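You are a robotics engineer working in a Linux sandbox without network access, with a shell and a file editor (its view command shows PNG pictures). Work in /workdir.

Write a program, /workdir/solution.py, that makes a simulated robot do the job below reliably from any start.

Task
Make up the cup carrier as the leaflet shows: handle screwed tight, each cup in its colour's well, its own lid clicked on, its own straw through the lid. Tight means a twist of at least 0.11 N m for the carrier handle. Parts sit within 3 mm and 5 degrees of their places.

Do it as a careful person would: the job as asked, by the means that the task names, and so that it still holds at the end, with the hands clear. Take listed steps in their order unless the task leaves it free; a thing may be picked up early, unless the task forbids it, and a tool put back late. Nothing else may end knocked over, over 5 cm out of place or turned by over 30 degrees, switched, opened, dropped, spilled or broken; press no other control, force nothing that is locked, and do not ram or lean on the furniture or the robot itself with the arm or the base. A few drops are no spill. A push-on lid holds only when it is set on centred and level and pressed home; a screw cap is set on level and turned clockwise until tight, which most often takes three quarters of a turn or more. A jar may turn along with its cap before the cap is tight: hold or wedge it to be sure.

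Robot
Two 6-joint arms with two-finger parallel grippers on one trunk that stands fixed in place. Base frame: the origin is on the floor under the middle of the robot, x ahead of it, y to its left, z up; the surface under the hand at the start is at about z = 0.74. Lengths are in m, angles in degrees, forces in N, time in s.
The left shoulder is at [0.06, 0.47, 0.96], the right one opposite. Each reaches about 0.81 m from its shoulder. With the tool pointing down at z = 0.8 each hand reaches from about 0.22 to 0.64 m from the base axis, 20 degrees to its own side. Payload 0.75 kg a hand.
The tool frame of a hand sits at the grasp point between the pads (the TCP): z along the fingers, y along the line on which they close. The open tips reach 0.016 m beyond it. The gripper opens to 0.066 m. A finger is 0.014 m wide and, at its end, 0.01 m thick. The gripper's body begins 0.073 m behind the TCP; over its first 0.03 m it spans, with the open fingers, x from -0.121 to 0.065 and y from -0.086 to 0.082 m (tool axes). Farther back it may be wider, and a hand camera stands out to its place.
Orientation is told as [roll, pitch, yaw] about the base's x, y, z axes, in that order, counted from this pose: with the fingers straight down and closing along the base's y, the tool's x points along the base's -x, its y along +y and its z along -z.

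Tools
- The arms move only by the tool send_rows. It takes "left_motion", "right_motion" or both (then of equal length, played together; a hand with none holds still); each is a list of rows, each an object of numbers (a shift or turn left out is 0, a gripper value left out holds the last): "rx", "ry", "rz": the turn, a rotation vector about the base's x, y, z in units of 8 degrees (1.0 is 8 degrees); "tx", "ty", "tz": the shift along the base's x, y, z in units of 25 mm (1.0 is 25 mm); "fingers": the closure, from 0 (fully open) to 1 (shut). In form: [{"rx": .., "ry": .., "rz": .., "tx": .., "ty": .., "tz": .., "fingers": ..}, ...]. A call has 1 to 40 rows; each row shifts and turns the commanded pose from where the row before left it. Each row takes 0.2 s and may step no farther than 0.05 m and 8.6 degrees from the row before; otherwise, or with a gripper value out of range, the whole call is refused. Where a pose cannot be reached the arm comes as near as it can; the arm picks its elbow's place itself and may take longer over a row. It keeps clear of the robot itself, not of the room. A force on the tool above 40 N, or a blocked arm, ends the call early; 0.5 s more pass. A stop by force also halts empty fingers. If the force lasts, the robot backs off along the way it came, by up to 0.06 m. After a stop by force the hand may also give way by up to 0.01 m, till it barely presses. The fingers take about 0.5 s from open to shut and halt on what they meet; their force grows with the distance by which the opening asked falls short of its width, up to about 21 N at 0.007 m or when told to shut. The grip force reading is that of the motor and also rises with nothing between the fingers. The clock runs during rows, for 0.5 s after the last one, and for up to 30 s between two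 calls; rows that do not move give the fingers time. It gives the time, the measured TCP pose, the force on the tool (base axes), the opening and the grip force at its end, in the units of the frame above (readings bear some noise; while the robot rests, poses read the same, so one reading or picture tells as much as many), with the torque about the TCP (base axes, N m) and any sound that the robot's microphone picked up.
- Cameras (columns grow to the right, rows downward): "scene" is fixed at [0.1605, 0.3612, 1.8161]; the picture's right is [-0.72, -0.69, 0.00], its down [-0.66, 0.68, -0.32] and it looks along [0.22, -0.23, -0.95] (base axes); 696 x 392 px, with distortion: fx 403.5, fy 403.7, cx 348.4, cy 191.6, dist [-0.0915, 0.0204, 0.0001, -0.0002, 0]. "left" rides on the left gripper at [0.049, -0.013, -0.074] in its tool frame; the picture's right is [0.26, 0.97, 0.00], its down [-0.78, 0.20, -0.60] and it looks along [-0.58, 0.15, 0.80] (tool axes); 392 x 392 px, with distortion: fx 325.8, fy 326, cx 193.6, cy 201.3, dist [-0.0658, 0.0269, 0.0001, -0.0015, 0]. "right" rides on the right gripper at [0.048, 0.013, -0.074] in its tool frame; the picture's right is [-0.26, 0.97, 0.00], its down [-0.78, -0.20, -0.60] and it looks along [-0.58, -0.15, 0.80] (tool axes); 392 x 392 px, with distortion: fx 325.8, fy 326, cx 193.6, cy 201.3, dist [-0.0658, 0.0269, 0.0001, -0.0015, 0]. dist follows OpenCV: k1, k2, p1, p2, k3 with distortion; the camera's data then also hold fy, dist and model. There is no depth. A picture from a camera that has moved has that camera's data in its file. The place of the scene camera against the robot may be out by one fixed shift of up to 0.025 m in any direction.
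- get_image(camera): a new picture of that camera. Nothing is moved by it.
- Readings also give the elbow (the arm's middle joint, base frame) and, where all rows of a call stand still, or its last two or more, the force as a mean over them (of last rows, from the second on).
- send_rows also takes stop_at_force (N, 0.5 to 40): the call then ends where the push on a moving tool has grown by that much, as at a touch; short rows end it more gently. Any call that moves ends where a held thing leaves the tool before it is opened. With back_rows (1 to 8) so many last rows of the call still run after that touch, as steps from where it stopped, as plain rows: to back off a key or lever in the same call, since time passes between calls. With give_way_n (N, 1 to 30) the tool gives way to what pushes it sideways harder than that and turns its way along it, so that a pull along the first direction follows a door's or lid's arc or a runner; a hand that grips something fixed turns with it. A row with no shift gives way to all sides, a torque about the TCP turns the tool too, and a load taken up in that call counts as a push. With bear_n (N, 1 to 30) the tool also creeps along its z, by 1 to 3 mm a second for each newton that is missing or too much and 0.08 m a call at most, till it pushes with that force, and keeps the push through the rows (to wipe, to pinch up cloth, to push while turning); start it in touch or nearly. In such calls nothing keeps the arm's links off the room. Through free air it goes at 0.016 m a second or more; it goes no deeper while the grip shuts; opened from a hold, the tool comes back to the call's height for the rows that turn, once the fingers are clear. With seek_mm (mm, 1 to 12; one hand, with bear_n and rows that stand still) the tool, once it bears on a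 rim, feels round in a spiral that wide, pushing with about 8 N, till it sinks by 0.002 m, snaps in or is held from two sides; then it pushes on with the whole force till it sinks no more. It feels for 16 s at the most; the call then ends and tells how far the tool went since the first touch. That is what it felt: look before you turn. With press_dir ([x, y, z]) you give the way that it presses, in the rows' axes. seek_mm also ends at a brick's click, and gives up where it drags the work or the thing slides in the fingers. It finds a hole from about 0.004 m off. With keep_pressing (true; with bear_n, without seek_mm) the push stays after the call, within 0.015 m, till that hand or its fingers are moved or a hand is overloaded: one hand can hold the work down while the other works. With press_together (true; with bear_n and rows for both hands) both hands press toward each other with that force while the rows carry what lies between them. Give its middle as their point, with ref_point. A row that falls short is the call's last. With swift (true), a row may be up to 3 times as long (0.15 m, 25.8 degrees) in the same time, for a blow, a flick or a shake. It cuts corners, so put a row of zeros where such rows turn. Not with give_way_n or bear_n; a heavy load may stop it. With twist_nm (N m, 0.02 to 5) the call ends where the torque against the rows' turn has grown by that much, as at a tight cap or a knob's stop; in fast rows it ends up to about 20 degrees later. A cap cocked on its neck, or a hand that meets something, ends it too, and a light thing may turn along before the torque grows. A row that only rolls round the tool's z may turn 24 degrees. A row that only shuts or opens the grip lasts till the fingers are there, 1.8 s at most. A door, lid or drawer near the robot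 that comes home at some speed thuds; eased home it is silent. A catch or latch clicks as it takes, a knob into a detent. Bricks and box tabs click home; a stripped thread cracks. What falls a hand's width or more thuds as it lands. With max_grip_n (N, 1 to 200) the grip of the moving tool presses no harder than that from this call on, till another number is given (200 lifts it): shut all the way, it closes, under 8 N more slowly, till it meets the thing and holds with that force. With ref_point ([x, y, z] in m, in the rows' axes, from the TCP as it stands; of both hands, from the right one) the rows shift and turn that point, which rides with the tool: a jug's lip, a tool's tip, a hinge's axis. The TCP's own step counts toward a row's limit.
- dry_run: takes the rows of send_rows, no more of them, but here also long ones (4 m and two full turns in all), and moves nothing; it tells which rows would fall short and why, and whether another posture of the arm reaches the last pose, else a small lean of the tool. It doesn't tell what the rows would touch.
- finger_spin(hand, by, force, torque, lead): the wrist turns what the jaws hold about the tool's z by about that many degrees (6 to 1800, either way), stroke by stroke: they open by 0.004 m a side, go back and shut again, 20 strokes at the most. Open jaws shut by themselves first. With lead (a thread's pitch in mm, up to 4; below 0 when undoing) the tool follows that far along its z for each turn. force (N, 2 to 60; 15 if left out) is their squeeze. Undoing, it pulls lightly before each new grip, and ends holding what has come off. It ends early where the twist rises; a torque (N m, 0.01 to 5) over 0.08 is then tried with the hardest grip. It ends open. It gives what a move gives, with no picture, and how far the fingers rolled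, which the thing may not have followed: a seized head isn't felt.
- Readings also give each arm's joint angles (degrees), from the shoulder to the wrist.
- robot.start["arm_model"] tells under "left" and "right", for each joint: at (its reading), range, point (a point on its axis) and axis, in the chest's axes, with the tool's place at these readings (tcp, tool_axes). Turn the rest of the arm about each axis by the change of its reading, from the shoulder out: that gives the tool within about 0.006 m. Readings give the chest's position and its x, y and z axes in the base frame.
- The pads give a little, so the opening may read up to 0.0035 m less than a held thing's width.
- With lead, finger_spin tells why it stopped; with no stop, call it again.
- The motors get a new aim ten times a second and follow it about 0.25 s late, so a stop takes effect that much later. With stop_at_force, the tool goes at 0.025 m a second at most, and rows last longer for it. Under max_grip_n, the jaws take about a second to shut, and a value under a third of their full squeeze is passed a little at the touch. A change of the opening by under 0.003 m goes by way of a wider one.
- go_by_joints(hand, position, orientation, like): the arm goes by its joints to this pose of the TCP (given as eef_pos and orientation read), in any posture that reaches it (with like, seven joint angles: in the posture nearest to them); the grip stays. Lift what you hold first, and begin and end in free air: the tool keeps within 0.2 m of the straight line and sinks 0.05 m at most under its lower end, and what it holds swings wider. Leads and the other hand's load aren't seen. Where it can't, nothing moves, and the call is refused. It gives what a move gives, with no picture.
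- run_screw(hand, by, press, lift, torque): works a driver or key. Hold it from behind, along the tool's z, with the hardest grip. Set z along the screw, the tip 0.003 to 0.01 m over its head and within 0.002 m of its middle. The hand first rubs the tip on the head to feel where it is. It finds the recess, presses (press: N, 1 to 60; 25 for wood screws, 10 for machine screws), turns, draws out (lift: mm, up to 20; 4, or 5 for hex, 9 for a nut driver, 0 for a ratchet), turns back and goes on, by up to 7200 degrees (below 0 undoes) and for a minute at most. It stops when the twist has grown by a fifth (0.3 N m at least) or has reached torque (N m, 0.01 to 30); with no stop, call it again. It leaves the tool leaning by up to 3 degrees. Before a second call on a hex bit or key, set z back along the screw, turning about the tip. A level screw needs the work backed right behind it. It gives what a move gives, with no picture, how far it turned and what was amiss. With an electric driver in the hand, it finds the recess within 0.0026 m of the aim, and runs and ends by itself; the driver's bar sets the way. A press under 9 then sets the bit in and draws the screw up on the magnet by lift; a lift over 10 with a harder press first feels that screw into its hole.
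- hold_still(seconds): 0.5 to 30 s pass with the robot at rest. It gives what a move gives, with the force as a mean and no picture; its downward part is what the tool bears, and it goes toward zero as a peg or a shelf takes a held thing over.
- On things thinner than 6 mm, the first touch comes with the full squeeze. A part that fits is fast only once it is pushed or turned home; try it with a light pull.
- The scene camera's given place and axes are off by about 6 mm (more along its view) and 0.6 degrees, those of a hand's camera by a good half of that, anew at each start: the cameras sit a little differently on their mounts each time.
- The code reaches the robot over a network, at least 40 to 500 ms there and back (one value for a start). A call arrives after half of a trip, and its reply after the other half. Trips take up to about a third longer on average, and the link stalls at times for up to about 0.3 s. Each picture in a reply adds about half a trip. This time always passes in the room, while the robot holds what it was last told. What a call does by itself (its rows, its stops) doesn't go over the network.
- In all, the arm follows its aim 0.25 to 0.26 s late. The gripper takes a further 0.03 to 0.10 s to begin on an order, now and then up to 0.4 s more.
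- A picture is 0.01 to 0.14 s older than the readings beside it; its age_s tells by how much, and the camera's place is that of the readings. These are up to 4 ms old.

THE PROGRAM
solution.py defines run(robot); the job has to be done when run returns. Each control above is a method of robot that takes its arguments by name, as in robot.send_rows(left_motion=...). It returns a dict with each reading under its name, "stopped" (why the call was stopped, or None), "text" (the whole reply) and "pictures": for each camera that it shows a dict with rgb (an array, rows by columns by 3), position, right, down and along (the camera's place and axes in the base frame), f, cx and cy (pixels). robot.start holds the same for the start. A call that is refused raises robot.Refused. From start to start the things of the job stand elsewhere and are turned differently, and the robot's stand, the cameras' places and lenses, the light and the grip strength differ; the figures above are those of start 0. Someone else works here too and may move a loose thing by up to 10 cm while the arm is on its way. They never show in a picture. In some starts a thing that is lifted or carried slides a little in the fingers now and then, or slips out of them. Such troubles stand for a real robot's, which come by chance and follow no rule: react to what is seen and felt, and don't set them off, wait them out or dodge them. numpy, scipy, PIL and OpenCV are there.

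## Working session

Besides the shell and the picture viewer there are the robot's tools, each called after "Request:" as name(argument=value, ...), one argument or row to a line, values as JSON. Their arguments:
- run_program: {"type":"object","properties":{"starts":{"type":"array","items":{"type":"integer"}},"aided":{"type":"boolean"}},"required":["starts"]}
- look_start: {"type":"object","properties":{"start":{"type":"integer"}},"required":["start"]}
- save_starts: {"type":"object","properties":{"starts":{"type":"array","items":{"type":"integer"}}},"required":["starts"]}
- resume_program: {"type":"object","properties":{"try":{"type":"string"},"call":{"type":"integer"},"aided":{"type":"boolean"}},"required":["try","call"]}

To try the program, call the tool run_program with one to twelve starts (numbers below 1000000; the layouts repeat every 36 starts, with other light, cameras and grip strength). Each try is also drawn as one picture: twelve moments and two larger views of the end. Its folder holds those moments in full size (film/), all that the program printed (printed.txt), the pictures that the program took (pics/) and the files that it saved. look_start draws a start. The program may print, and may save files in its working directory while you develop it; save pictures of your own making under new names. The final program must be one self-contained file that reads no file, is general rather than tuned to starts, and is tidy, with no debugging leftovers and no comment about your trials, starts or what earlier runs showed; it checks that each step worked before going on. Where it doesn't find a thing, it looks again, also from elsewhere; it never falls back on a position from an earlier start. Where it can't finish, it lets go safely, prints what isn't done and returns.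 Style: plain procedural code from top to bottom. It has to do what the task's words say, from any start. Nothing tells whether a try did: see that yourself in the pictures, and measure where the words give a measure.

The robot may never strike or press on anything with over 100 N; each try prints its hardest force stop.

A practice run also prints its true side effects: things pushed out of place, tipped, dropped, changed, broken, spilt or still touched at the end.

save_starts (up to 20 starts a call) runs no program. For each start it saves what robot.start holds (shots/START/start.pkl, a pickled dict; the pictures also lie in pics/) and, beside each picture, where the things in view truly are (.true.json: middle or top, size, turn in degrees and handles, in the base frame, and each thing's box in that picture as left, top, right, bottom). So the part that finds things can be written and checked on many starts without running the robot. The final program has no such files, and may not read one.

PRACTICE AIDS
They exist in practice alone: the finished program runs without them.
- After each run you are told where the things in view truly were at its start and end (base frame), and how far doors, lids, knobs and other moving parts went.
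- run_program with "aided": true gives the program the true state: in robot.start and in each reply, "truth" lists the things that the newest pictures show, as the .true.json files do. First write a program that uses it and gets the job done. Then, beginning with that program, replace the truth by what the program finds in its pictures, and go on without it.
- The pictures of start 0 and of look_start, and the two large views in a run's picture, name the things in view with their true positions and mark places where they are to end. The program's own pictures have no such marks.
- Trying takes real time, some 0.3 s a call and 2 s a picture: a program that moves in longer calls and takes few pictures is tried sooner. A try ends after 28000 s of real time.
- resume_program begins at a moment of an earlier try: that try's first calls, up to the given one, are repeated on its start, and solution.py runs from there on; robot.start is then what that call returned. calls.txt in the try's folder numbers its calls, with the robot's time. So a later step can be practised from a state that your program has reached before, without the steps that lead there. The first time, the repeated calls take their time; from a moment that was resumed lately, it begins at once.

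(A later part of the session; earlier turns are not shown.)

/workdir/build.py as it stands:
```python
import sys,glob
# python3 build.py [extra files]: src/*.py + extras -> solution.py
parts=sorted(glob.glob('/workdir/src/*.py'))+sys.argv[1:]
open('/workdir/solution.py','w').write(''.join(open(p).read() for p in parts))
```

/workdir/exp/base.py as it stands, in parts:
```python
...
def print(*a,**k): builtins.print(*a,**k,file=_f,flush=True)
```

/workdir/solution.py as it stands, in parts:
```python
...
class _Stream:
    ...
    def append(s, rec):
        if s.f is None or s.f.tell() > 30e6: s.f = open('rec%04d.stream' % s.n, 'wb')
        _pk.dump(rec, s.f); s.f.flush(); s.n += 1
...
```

```bash
cd /workdir; grep -n "SETBACK\|REPLAN\|Error\|ARMPRESS\|thud\|crack" runs/034_*/log.txt | cut -c1-200; grep -h "== stroke" runs/034_*/log.txt | awk '{print $6,$8,$10}' | tr '\n' ';' | cut -c1-3000
```

```text
runs/034_start135/log.txt:668:[329 1445s] == SETBACK in pick the right arm was stopped: stopped in row 7 (right hand): the held thing left the tool; the commanded pose is now the measured one
runs/034_start137/log.txt:221:[71 505s] == SETBACK in close_on the handle is not where it was
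runs/034_start140/log.txt:1090:[632 2367s] == SETBACK in install the carrier has moved
runs/034_start142/log.txt:809:[477 1948s] == SETBACK in close_on the blue straw is not where it was
2 0 119;1 0 224;1 0 344;0 0 449;0 0 570;1 0 660;0 0 751;0 0 841;0 0 932;0 0 1021;3 0 1119;18 1 1218;88 0 1234;20 0 1246;64 0 1286;85 0 1296;39 0 1297;106 0 1311;4 0 118;2 0 221;3 0 354;0 0 490;2 0 625;3 0 758;3 0 892;3 0 1018;23 0 1080;150 0 1081;72 0 1083;80 0 1083;-0 0 255;0 0 540;-0 0 810;2 0 1018;0 0 1077;5 0 1091;8 1 1159;0 0 269;-1 0 539;-0 0 809;-1 0 1021;13 1 1121;72 0 1127;-1 0 270;0 0 540;-0 0 810;0 0 1019;17 0 1082;79 0 1082;117 0 1084;2 0 118;2 0 237;1 0 340;1 0 459;0 0 563;0 0 683;1 0 787;1 0 905;0 0 1010;4 0 1087;32 0 1142;116 0 1146;44 0 1146;79 0 1146;26 0 1160;135 0 1160;24 0 1160;-0 0 299;-0 0 584;-1 0 854;1 0 1019;2 0 1074;25 0 1147;121 0 1145;72 0 1152;2 0 148;2 0 267;1 0 417;1 0 536;1 0 686;3 0 803;1 0 953;1 0 1018;6 0 1148;28 0 1248;100 0 1282;44 0 1297;71 0 1305;74 0 1311;1 0 105;1 0 240;1 0 375;2 0 509;1 0 644;1 0 764;1 0 883;-0 0 989;4 0 1082;40 0 1128;103 0 1129;118 0 1130;105 0 1130;-0 0 90;0 0 180;0 0 269;1 0 359;1 0 448;1 0 538;1 0 627;-1 0 732;0 0 822;1 0 912;1 0 1002;8 1 1089;83 0 1110;73 0 1111;102 0 1114;57 0 1114;77 0 1126;42 0 1127;1 0 268;-0 0 538;-3 0 810;1 0 1018;41 1 1111;107 0 1123;75 0 1127;117 0 1129;2 0 89;-0 0 180;0 0 270;-0 0 360;0 0 465;0 0 555;-0 0 645;-0 0 734;0 0 824;0 0 914;0 0 1005;3 1 1106;82 0 1114;37 0 1115;119 0 1116;39 0 1118;84 0 1139;31 0 1144;
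```

View /workdir/runs/034_start135/film.png

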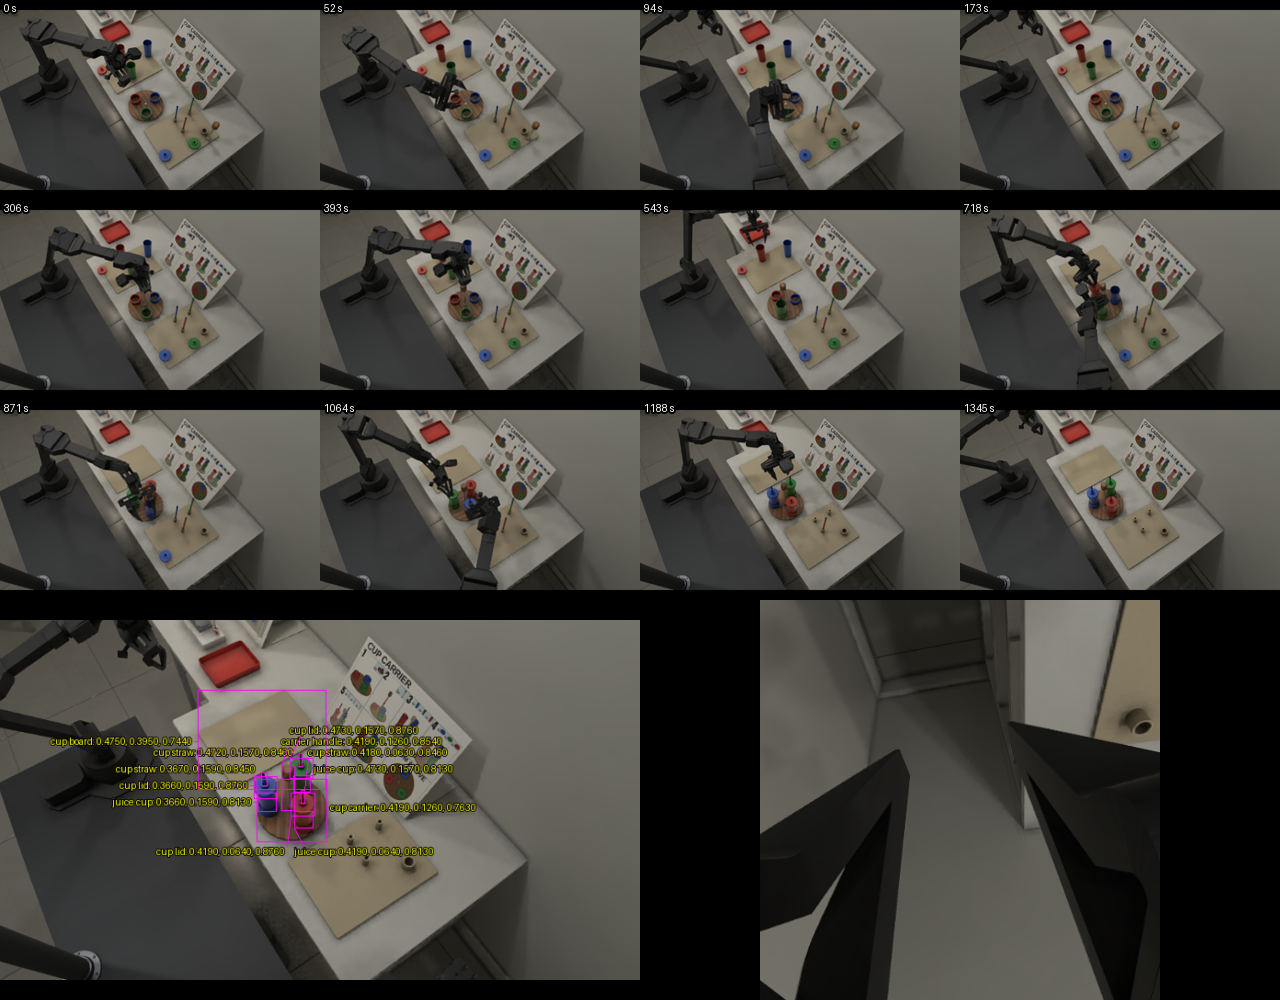

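```bash
cd /workdir; sed -n '655,672p' runs/034_start135/log.txt | cut -c1-190; grep -n "== " runs/034_start135/log.txt | sed -n '/SETBACK/,+4p' | cut -c1-190; echo; sed -n '208,221p' runs/034_start137/log.txt | cut -c1-190; echo; sed -n '1068,1090p' runs/034_start140/log.txt | cut -c1-190; echo;  sed -n '797,809p' runs/034_start142/log.txt | cut -c1-190
```

```text
[320 1415s]     obs scene carrier True 0.96/50 [415.5 117.7 764.7] err [ 0.5 -3.3  1.7] tilt 0.3/0 yaw 176.0 age 0
[320 1415s]     obs scene green lid True 1.00/20 [362.9 153.9 877.8] err [-0.1 -2.1  1.8] tilt 0.5/0 yaw 167.0 age 0
[320 1415s] == stroke along 79 pried 0 total 1082 handle in carrier: [-0.   0.  13.5] tilt 0.0 | [415.5 117.6 764.7] err [ 0.5 -3.4  1.7] tilt 0.3/0 yaw 176.0 age 0
[321 1421s]   move left 18 err [ 1.25 -0.35  0.29] dq [-0.12  0.38 -0.32  0.01  0.15 -0.23] q [  5. -35. 115.   0.  85.  -0.] F [1.1, 0.8, -2.2]
[322 1422s]   fingers 0.048 right gap 47.8 grip 0.0 F [0.7, -0.4, 0.0] T [0.02, 0.02, -0.01]
[323 1427s]   move right 28 err [0.15 0.62 0.74] dq [ 0.17 -0.17  0.01 -0.24 -0.17  0.43] q [  32.   36.   85.   22.   80. -136.] F [-1.6, -0.7, -0.2]
[324 1430s]     obs right blue lid True 0.99/88 [ 341.5 -175.3  761.9] err [-1.5 -2.3  2.9] tilt 0.2/0 yaw 179.0 age 0
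[325 1432s]   move right 5 err [-1.15  0.08  1.02] dq [ 0.11 -0.03 -0.1  -0.08  0.44 -0.09] q [  33.   37.   90.   24.   74. -139.] F [0.1, -1.0, -0.1]
[326 1435s]     obs right blue lid True 1.00/97 [ 341.4 -175.3  762. ] err [-1.6 -2.3  3. ] tilt 0.5/0 yaw 179.0 age 0
[327 1440s]   move right 4 err [-0.46 -0.22  1.89] dq [-0.02 -0.41  0.34  0.09 -0.09 -0.05] q [  34.   39.   93.   26.   69. -141.] F [0.7, 0.2, -0.6]
[328 1442s]   fingers 0 right gap 19.6 grip 32.8 F [5.1, 2.3, 0.5] T [-0.07, 0.24, 0.05]
[328 1442s] == close_on right blue lid h24 t30 gap 19.6 q [  34.   39.   93.   26.   69. -140.]
[329 1445s] STOP stopped in row 7 (right hand): the held thing left the tool; the commanded pose is now the measured one
[329 1445s] == SETBACK in pick the right arm was stopped: stopped in row 7 (right hand): the held thing left the tool; the commanded pose is now the measured one
[330 1446s]   fingers 0.048 right gap 47.5 grip 0.1 F [-2.2, -0.9, -0.3] T [0.05, -0.23, -0.05]
[331 1448s]   move right 8 err [-1.27 -2.08 -2.48] dq [-0.08  0.21  0.27 -0.17  0.12  0.03] q [  31.   33.   84.   23.   85. -137.] F [-0.2, -0.4, -1.7]
[333 1455s]   move right 25 err [0.76 1.88 0.24] dq [ 0.74  0.28 -0.23 -0.32  0.1   0.74] q [  6. -35. 115.  -0.  85.   1.] F [0.9, 0.9, 2.1]
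[335 1466s]   move left 22 err [ 0.82 -0.55  1.03] dq [ 0.09  0.15 -0.33 -0.16  0.14 -0.03] q [ -55.   20.   74.  -43.   45. -104.] F [0.0, -0.6, -1.4]
668:[329 1445s] == SETBACK in pick the right arm was stopped: stopped in row 7 (right hand): the held thing left the tool; the commanded pose is now the measured one
707:[346 1509s] == look_again missing [] done 6
708:[346 1509s] == plan_step 0 blue lid
719:[356 1530s] == close_on right blue lid h24 t-30 gap 20.7 q [ 31.  36. 101.  35.  60.  49.]
739:[367 1593s] == hover blue lid in blue cup: [ -0.1   1.3 127.1] tilt 0.2 q [  63.   42.   61.  -23.   54. -133.]

[58 441s]   move right 32 err [-0.17  2.22  0.46] dq [ 0.12  0.14 -0.29 -0.18 -0.11  0.02] q [  36.   42.   78. -134.   20.  -40.] F [0.8, 0.5, -1.5]
[59 444s]     obs right handle True 0.90/94 [718.2 -77.  839.4] err [ 8.2 -4.  -0.6] tilt 1.2/0 yaw 76.0 age 0
[60 447s]   move right 5 err [ 0.57 -1.58 -1.18] dq [-0.03  0.06 -0.08  1.76  0.2  -1.68] q [  35.   51.   62. -114.   15.  -62.] F [0.5, 0.9, -3.8]
[61 449s]   move right 1 err [ 0.19 -0.13  0.59] dq [-0.05 -0.03  0.11 -1.37  0.05  1.41] q [  35.   51.   62. -117.   15.  -59.] F [2.6, 0.9, -0.6]
[62 451s]     obs right handle True 0.87/107 [715.1 -78.  839.4] err [ 5.1 -5.  -0.6] tilt 2.1/0 yaw 76.0 age 0
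[63 454s]   move right 4 err [ 0.74 -0.44  0.23] dq [ 0.01  0.15 -0.26 -0.17  0.28  0.38] q [ 34.  59.  48. -87.  13. -89.] F [-0.8, -1.2, -0.4]
[64 456s]   fingers 0 right gap 30.4 grip 32.8 F [3.9, 1.8, 0.4] T [0.02, 0.02, -0.05]
[64 456s] == close_on right handle h181 t-75 gap 30.4 q [ 34.  59.  48. -87.  13. -89.]
[65 460s]   move right 4 err [-0.62 -0.36 -2.98] dq [ 0.02  0.01  0.5  -1.69 -0.06  1.73] q [  34.   56.   47.  -74.   14. -103.] F [-1.5, -1.1, -0.4]
[68 491s]   move right 64 err [-0.42 -0.64 -3.2 ] dq [-0.02  0.03  0.31 -0.31  0.04 -0.24] q [ 33.  33.  68.  82.  69. 125.] F [-1.8, -2.5, -3.4]
[69 494s]   fingers 0.036 left gap 36.1 grip 0.1 F [-2.7, -1.0, -3.2] T [0.08, -0.22, 0.01]
[70 502s]   move left 24 err [ 1.04  0.08 -1.13] dq [ 0.06  0.14 -0.01 -0.04 -0.13  0.05] q [ -27.   31.   76.  -76.   83. -118.] F [1.4, -1.0, -1.6]
[71 504s]     obs left  blue lid True 1.00/42 [ 352.5 -154.8  759.9] err [ 1.5 -3.8  0.9] tilt 1.3/0 yaw -149.0 age 0
[71 505s] == SETBACK in close_on the handle is not where it was

[617 2312s]     obs right blue cup False 0.12/16 [478.3 -79.6 813.1] err [-5.7 -4.6  0.1] tilt 0.7/0 yaw -23.0 age 0
[617 2312s]     obs right blue straw True 0.97/35 [ 477.7 -215.5  835.6] err [-7.3 -5.5  0.6] tilt 0.3/0 yaw -90.0 age 0
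[618 2314s]   move right 5 err [-0.8  -0.05 -0.49] dq [ 0.1   0.05 -0.03  0.01  0.29  0.01] q [  40.   12.  104.  -27.   43. -126.] F [-0.3, -1.4, -2.2]
[619 2315s]     obs right carrier True 0.94/29 [477.1 -16.8 763. ] err [-4.9 -4.8 -0. ] tilt 0.1/0 yaw -178.0 age 0
[620 2317s]   move right 4 err [0.45 0.23 0.44] dq [ 0.01  0.02 -0.09 -0.1   0.02 -0.07] q [  39.   16.  103.  -28.   40. -125.] F [3.1, 3.3, -0.2]
[621 2318s]   fingers 0 right gap 6.3 grip 27.6 F [2.9, 2.4, -0.4] T [-0.1, 0.03, -0.02]
[621 2318s] == close_on right blue straw h160 t-30 gap 6.3 q [  39.   16.  103.  -28.   39. -125.]
[622 2321s]   move right 6 err [-1.22  0.04 -0.32] dq [ 0.01 -0.21  0.34  0.21 -0.26 -0.28] q [  39.   11.   98.  -24.   48. -131.] F [1.7, 1.4, -0.3]
[624 2331s]   move right 49 err [1.17 0.92 0.78] dq [-0.04  0.29 -0.57  0.12  0.1   0.26] q [ 38.  29.  50.  18.  78. 142.] F [5.8, 5.1, 3.7]
[625 2333s]     obs right carrier True 0.97/57 [477.9 -17.  763. ] err [-4.1 -5.   0. ] tilt 0.1/0 yaw -178.0 age 0
[627 2345s]   move left 22 err [ 1.24 -1.04 -0.83] dq [ 0.16  0.41 -0.53 -0.22  0.16  0.08] q [-64.  25.  56.   8.  87. -19.] F [-1.2, 2.5, -2.8]
[628 2347s]     obs left  carrier True 0.97/108 [478.8 -17.6 762.8] err [-3.2 -5.6 -0.2] tilt 0.1/0 yaw -178.0 age 0
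[628 2347s]     obs left  blue lid True 0.94/36 [475.5 -77.7 881.2] err [-8.5 -2.7  5.2] tilt 0.8/0 yaw 23.0 age 0
[628 2348s]     obs left  blue straw True 1.00/113 [473.6 -67.1 997.5] err [-4.4 -4.1  1.5] tilt 0.5/1 yaw -23.0 age 0
[629 2359s]   move left 33 err [-0.05  0.68 -0.57] dq [ 0.04 -0.07  0.4  -0.16  0.02  0.24] q [ -24.   66.   68. -116.  107.   -5.] F [1.6, -1.0, -2.3]
[630 2360s]     obs left  carrier True 0.99/21 [478.5 -17.3 762.7] err [-3.5 -5.3 -0.3] tilt 0.1/0 yaw -178.0 age 0
[630 2360s]     obs left  blue lid True 1.00/38 [479.5 -79.7 876.4] err [-4.5 -4.7  0.4] tilt 1.6/0 yaw 23.0 age 0
[630 2361s]     obs left  blue straw True 0.97/66 [473.3 -67.  997.4] err [-3.7 -4.   0.4] tilt 0.5/1 yaw -23.0 age 0
[631 2365s]   move left 5 err [-0.93 -0.07 -1.36] dq [-0.06  0.18  0.03  0.01  0.18  0.05] q [ -29.   52.   90. -120.   96.   14.] F [-3.1, 1.1, -1.4]
[632 2367s]     obs left  carrier True 0.90/21 [478.4 -17.2 762.7] err [-3.6 -5.2 -0.3] tilt 0.2/0 yaw -178.0 age 0
[632 2367s]     obs left  blue lid True 1.00/38 [479.4 -79.6 876.5] err [-4.6 -4.6  0.5] tilt 1.6/0 yaw 23.0 age 0
[632 2367s]     obs left  blue straw True 1.00/122 [473.1 -66.9 997.9] err [-3.9 -3.9  0.9] tilt 0.5/1 yaw -23.0 age 0
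[632 2367s] == SETBACK in install the carrier has moved

[473 1931s]     obs left  green straw True 0.97/73 [ 567.1 -206.   836.9] err [-4.9  0.   1.9] tilt 0.3/0 yaw -92.0 age 0
[473 1931s]     obs left  blue cup True 0.95/44 [464.8 -57.4 813.9] err [-5.2  1.6  0.9] tilt 0.1/0 yaw 163.0 age 0
[473 1931s]     obs left  blue lid True 0.97/38 [464.8 -57.3 877.1] err [-5.2  1.7  1.1] tilt 0.1/0 yaw -102.0 age 0
[473 1931s]     obs left  blue straw True 0.99/71 [ 476.5 -197.9  836.2] err [-5.5  0.1  1.2] tilt 0.2/0 yaw -92.0 age 0
[473 1931s] == install DONE blue lid in blue cup: [  0.   -0.2 111.2] tilt 0.1 | [464.8 -57.2 877. ] err [-5.2  1.8  1. ] tilt 0.1/0 yaw -102.0 age 0
[473 1934s] == plan_step 0 blue straw
[474 1942s]   move left 28 err [-1.43 -0.28 -2.68] dq [-0.32  0.02  0.41  0.31  0.14 -0.53] q [  5. -35. 115.   0.  85.  -1.] F [0.3, 0.5, 1.1]
[475 1943s]   fingers 0.034 right gap 33.9 grip 0.2 F [-1.9, -1.9, -2.2] T [0.08, -0.2, -0.06]
[476 1946s]   move right 7 err [ 0.07 -0.06  0.93] dq [ 0.02 -0.16  0.06 -0.05 -0.13 -0.14] q [ 21.  10. 100.  28.  53. 117.] F [0.3, 0.8, -1.3]
[477 1947s]     obs right carrier True 0.98/39 [491.4  -0.1 763.6] err [-4.6  1.9  0.6] tilt 0.1/0 yaw 155.0 age 0
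[477 1948s]     obs right green straw True 1.00/55 [ 567.  -205.9  836.9] err [-5.   0.1  1.9] tilt 0.2/0 yaw -92.0 age 0
[477 1948s]     obs right blue straw False 0.50/31 [ 476.4 -197.9  836.2] err [-5.6  0.1  1.2] tilt 0.2/0 yaw -92.0 age 0
[477 1948s] == SETBACK in close_on the blue straw is not where it was
```

```bash
cd /workdir; python3 build.py; wc solution.py; python3 - <<'EOF'
import ast,re,collections
src=open('solution.py').read(); t=ast.parse(src)
uses=collections.Counter(n.id for n in ast.walk(t) if isinstance(n,ast.Name) and isinstance(n.ctx,ast.Load))
tops=[]
for n in t.body:
    if isinstance(n,(ast.FunctionDef,ast.ClassDef)): tops.append(n.name)
    if isinstance(n,ast.Assign):
        for g in n.targets:
            tops+= [x.id for x in ast.walk(g) if isinstance(x,ast.Name) and isinstance(x.ctx,ast.Store)]
print('unused top',[x for x in tops if not uses[x]])
print('dups',[k for k,v in collections.Counter(tops).items() if v>1])
for f in ast.walk(t):
    if isinstance(f,ast.FunctionDef):
        st={n.id for n in ast.walk(f) if isinstance(n,ast.Name) and isinstance(n.ctx,ast.Store)}|{a.arg for a in f.args.args}
        ld={n.id for n in ast.walk(f) if isinstance(n,ast.Name) and isinstance(n.ctx,ast.Load)}
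        u=[x for x in st-ld if x!='_']
        if u: print(f.name,u)
print(max(len(l) for l in src.split('\n')), sum(len(l)>140 for l in src.split('\n')))
print(re.findall(r'.*(?:truth|open\(|pickle|debug|trial|start \d|run \d|print\().*',src))
keys=collections.Counter(re.findall(r'state\["([a-zA-Z ]+)"\]',src)); print(keys)
EOF
cat src/d_survey.py
```

```text
  2108  13204 104421 solution.py
unused top ['run']
dups []
145 2
['        trials = poses[:, None] @ twist(steps.reshape(-1, 6)).reshape(-1, 16, 4, 4)', '        rated = rate(trials.reshape(-1, 4, 4)).reshape(-1, 16)', '        poses, scores = trials[each, rated.argmax(1)], rated.max(1)', '            print(f"While leaving: {setback}")', '            print(f"Setback: {setback}")', '    print("Not done: " + ", ".join(undone) if undone else "The carrier is made up.")']
Counter({'P': 16, 'done': 14, 'x': 13, 'tries': 9, 'screwed': 7, 'tight': 7, 'spot': 6, 'robot': 5, 'places': 5, 'lenses': 3, 'casts': 3, 'clicked': 3, 'front edge': 3, 'reply': 2, 'home': 2})


# ---------------------------------------------------------------- getting to know the table

STEPS = [["handle"]] + [[f"{colour} {part}" for colour in COLOURS] for part in ("cup", "lid", "straw")]
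PARTS = sum(STEPS, [])
# How far out the arms, the hand cameras and the scene camera may be.
PRIOR = np.r_[np.tile(np.r_[OFFSET, SAG, SLACK], 2), np.repeat([0.0035, 0.4 * DEG, 0.0035, 0.4 * DEG, 0.02, 0.7 * DEG], 3)]


def begin(robot):
    """Sets up the arms, the cameras and the filter from the readings at the start."""
    for table in (state, arms, things, fixtures, keep_out):
        table.clear()
    state.update({"robot": robot, "x": np.zeros(STATES), "P": np.zeros((STATES, STATES)), "lenses": {}, "casts": {},
                  "front edge": 0, "clicked": False, "screwed": 0, "tight": False, "tries": 0, "done": set()})
    for hand in HANDS:
        arms[hand] = {"lag": LAG.copy(), "lag doubt": LAG_DOUBT[:, :, None] ** 2 * np.eye(4), "in_step": False, "plans": []}
    note(robot.start)
    for camera, parent in zip(CAMERAS, HANDS + (None,)):
        shot = robot.start["pictures"][camera.split()[0]]
        axes = Rotation.from_matrix(np.array([shot["right"], shot["down"], shot["along"]]).T).as_matrix()
        attach(camera, parent, frame(axes, shot["position"]), 0)
        state["lenses"][camera] = dict(focal=np.array([shot["f"], shot["fy"]]), middle=np.array([shot["cx"], shot["cy"]]),
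                                       shape=shot["rgb"].shape[:2])
        state["casts"][camera] = [colour_cast(shot["rgb"])]
    state["P"][:len(PRIOR), :len(PRIOR)] = np.diag(PRIOR ** 2)
    for hand in HANDS:
        arms[hand]["command"] = command_for(hand, arms[hand]["reading"], 0)
    fixtures["trunk"] = block((-0.375, 0.175), (-0.6, 0.6), 0.86)
    keep_out.update({"camera pole": block((-0.24, -0.14), (-0.05, 0.05), 2),
                     "side wall": block((-1, 2), (-2, -0.6), 2), "back wall": block((0.75, 2), (-2, 2), 2)})


def upright(name, z):
    """The pose that a thing would have if it stood straight with its foot at the height z."""
    pose = where(name)
    return shift(*pose[:2, 3], z) @ inverse(pointing(pose[:3, 2], np.zeros(3))) @ frame(pose[:3, :3], np.zeros(3))


def level_carrier():
    align("carrier", upright("carrier", TABLE), [1, 1, 0.0003], [0.1, 0.1, 1000])


def sight_carrier(picture):
    """Finds the carrier in one picture of a camera that may still be far out, and feeds the filter."""
    if "carrier" in things and observe("carrier", picture):
        return True
    picture["pose"] = locate(picture["camera"], picture["at"])[0]
    for guess in candidates("carrier", [picture]):
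        result = fit("carrier", guess, spread(0.03, 6), [picture], 12)
        if result["share"] > 0.6 and result["seen"] > 50:
            if "carrier" not in things:
                attach("carrier", None, guess, spread([0.03, 0.03, 0.0003], [0.1, 0.1, 10]))
            return bool(observe("carrier", picture, result["pose"]))
    return False


def sight_fingers(hand, pictures):
    """Learns how a camera sits on its hand from the open fingers, which stay put in all its pictures."""
    rgb = np.max([picture["rgb"] for picture in pictures if picture["camera"] == hand + " camera"], 0)
    grey = rgb.mean(2).clip(0, 255).astype(np.uint8)
    dark = grey < cv2.threshold(grey, 0, 1, cv2.THRESH_OTSU)[0]
    picture = bare_picture(hand + " camera", readings())
    picture.update(rgb=rgb, labels=np.where(dark, RUBBER, PLAIN).astype(np.uint8), robot=np.full(grey.shape, np.inf))
    attach("open fingers", hand, where(hand), spread(0.0003, 0.2))
    result = fit("open fingers", where(hand), spread(0.004, 0.5), [picture], 32)
    observe("open fingers", picture, result["pose"])
    del things["open fingers"]


def reweigh(pictures):
    """Weighs all pictures afresh, as the first ones were weighed round a poor estimate."""
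    fixed = np.r_[0:12, 18:30, 36:len(PRIOR)]
    doubts = PRIOR.copy()
    doubts[fixed] *= 2
    state["P"] = np.diag(np.r_[doubts, np.tile(np.repeat([0.01, 5 * DEG], 3), len(SHAPES))] ** 2)
    for hand in HANDS:
        sight_fingers(hand, pictures)
    for before, picture in zip(pictures[:1] + pictures, pictures):
        for hand in HANDS:
            fade_slack(hand, norm(picture["at"][hand] - before["at"][hand]))
        for name in present():
            observe(name, picture, where(name))
    feed(np.eye(STATES)[fixed], -state["x"][fixed], np.diag(PRIOR[fixed] ** 2))
    level_carrier()


def calibrate():
    """Learns the errors of arms and cameras from views of the carrier, high above everything. Gives the pictures."""
    keep_out.update(front=block((0.2, 2), (-2, 2), TABLE + 0.23), back=block((0.65, 2), (-2, 2), TABLE + 0.29))
    for hand in HANDS:
        lifted = where(hand)
        lifted[2, 3] = max(lifted[2, 3], 1.04)
        if not np.isnan(joints_for(hand, lifted, 1)).any():
            glide(hand, lifted, 0.03, free=False)
    for hand in sorted(HANDS, key=lambda hand: -abs(where(hand)[1, 3])):
        park(hand)
    pictures = [shoot("scene camera")]
    sight_carrier(pictures[0])
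    for hand in HANDS:
        working = viewpoints(hand, np.array([0.45, SHOULDER[hand][1] / 3, 0.8]), 0.3, 0.4)[::8]
        seen = 0
        for _ in range(12):
            if "carrier" in things:
                derivative = np.vstack([offset_derivative(hand, "carrier", tool(hand, q) @ shift(z=0.1), {hand: q}) for q in working])
                go_to_view(hand, where("carrier")[:3, 3], ["carrier"], derivative, 0.3, 0.5)
            else:
                travel(hand, viewpoints(hand, chance.normal([0.45, 0.1, TABLE], [0.05, 0.08, 0]), 0.4, 0.5)[0])
            pictures.append(shoot(hand + " camera"))
            seen += sight_carrier(pictures[-1])
            if seen == 6:
                break
        if seen < 4:
            raise Setback(f"the {hand} camera does not find the carrier")
        park(hand)
    reweigh(pictures)
    return pictures


def insight(picture, spots):
    """For each spot, how well a picture fixes its place: the inverse of a covariance."""
    rays = spots - picture["pose"][:3, 3]
    across = np.eye(3) - unit(rays)[:, :, None] * unit(rays)[:, None]
    return across * (shows(picture, spots) / norm(rays).clip(0.3) ** 2)[:, None, None]


def look_around(hand, spots, pictures, count):
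    """Adds pictures from where the hand's camera tells most about the spots that is not yet known."""
    camera = hand + " camera"
    known = 2 * np.eye(3) + sum(insight(picture, spots) for picture in pictures)
    views = np.vstack([chance.permutation(viewpoints(hand, spot, 0.3, 0.55, 400))[:10] for spot in chance.choice(spots, 12)])
    insights = np.array([insight(bare_picture(camera, readings() | {hand: q - joint_error(hand, q)}), spots) for q in views])
    for _ in range(min(count, len(views))):
        doubts = np.trace(inverse(known + insights), axis1=2, axis2=3).mean(1)
        best = (doubts * (1 + 0.15 * norm((views - joints(hand)) * LEVERS))).argmin()
        known, insights[best] = known + insights[best], 0
        try:
            travel(hand, views[best])
        except Setback:
            continue
        pictures.append(shoot(camera))


def take_stock(names, pictures):
    """Searches the pictures for those of these things that are not known, and notes the ones found."""
    for name in names:
        pose = None if name in things else search(name, pictures)
        if pose is not None:
            attach(name, None, pose, wobble(name, 0.002, 2))


def note_leaflet(pictures):
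    """Finds the leaflet behind the carrier, as the leaning plane on which the pictures' patterns agree."""
    x, y = where("carrier")[:2, 3]
    lean, cell, feet, agreement = 32 * DEG, 0.004, np.arange(x + 0.05, x + 0.45, 0.004), []
    greys = [np.where(picture["robot"] < np.inf, np.nan, cv2.GaussianBlur(picture["rgb"].mean(2), (0, 0), 1)) for picture in pictures]
    for foot in feet:
        plane = np.array([[0, cell * np.sin(lean), foot], [cell, 0, y - 0.5], [0, cell * np.cos(lean), TABLE + 0.01], [0, 0, 1]])
        patterns = []
        for picture, grey in zip(pictures, greys):
            lens = np.c_[np.diag(np.r_[picture["focal"], 1])[:, :2], np.r_[picture["middle"], 1]]
            flat = cv2.warpPerspective(grey, lens @ (inverse(picture["pose"]) @ plane)[:3], (250, 72),
                                       flags=cv2.WARP_INVERSE_MAP | cv2.INTER_LINEAR, borderValue=np.nan)
            patterns.append(np.nan_to_num(cv2.Laplacian(flat, -1, ksize=5) / 300).clip(-1, 1))
        products = (np.sum(patterns, 0) ** 2 - np.sum(np.square(patterns), 0)) / (np.count_nonzero(patterns, 0) ** 2 + 5)
        agreement.append(np.convolve(products.sum(0), np.ones(round(0.42 / cell)), "same"))
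    best = np.max(agreement, 1).argmax()
    middle = np.flatnonzero(agreement[best] > 0.98 * agreement[best].max()).mean()
    foot = shift(feet[best], y - 0.5 + middle * cell, TABLE)
    fixtures["leaflet"] = (foot @ turn(1, lean), [box_part(PLAIN, 0.012, 0.43, 0.315)])
    fixtures["leaflet's stand"] = (foot @ shift(x=0.145), [box_part(PLAIN, 0.1, 0.43, 0.15)])
    x, y = foot[:2, 3]
    keep_out.update({"back wall": block((x + 0.2, 2), (-2, 2), 2), "next leaflet": block((x - 0.03, 2), (y + 0.55, 2), TABLE + 0.29),
                     "next workplace": block((0.2, 2), (y + 0.7, 2), TABLE + 0.29)})


def note_rack():
    """Places the board with the sockets by the straws that still stand in it."""
    places = [where(f"{colour} straw")[:2, 3] - SOCKETS[colour] for colour in COLOURS if f"{colour} straw" in things
              and things[f"{colour} straw"]["parent"] is None and where(f"{colour} straw")[2, 2] > 0.98]
    if places:
        fixtures["rack"] = (shift(*np.median(places, 0), TABLE), RACK)


def survey(pictures):
    """Finds all parts, and what else stands among them."""
    ahead, middle = where("carrier")[:2, 3]
    keep_out["back wall"] = block((max(ahead + 0.3, 0.75), 2), (-2, 2), 2)
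    for count in (5, 3, 3):
        for hand, side in zip(HANDS, (1, -1)):
            spots = chance.uniform((0.28, 0.08, TABLE), (0.8, 0.55, TABLE + 0.18), (150, 3)) * [1, side, 1] + [0, middle, 0]
            look_around(hand, spots, pictures, count)
            park(hand)
        pictures.append(shoot("scene camera"))
        take_stock(["tray"] + PARTS, pictures)
        if all(name in things for name in PARTS):
            break
    reweigh(pictures)
    note_leaflet(pictures)
    note_rack()
    del keep_out["front"], keep_out["back"]
    state["home"], state["spot"] = where("carrier")[:2, 3], where("carrier")[:3, 3]
    state["places"] = np.array([where(name)[:2, 3] for name in present() if name != "tray"])
    state["front edge"] = state["places"][:, 0].min() - 0.07
```

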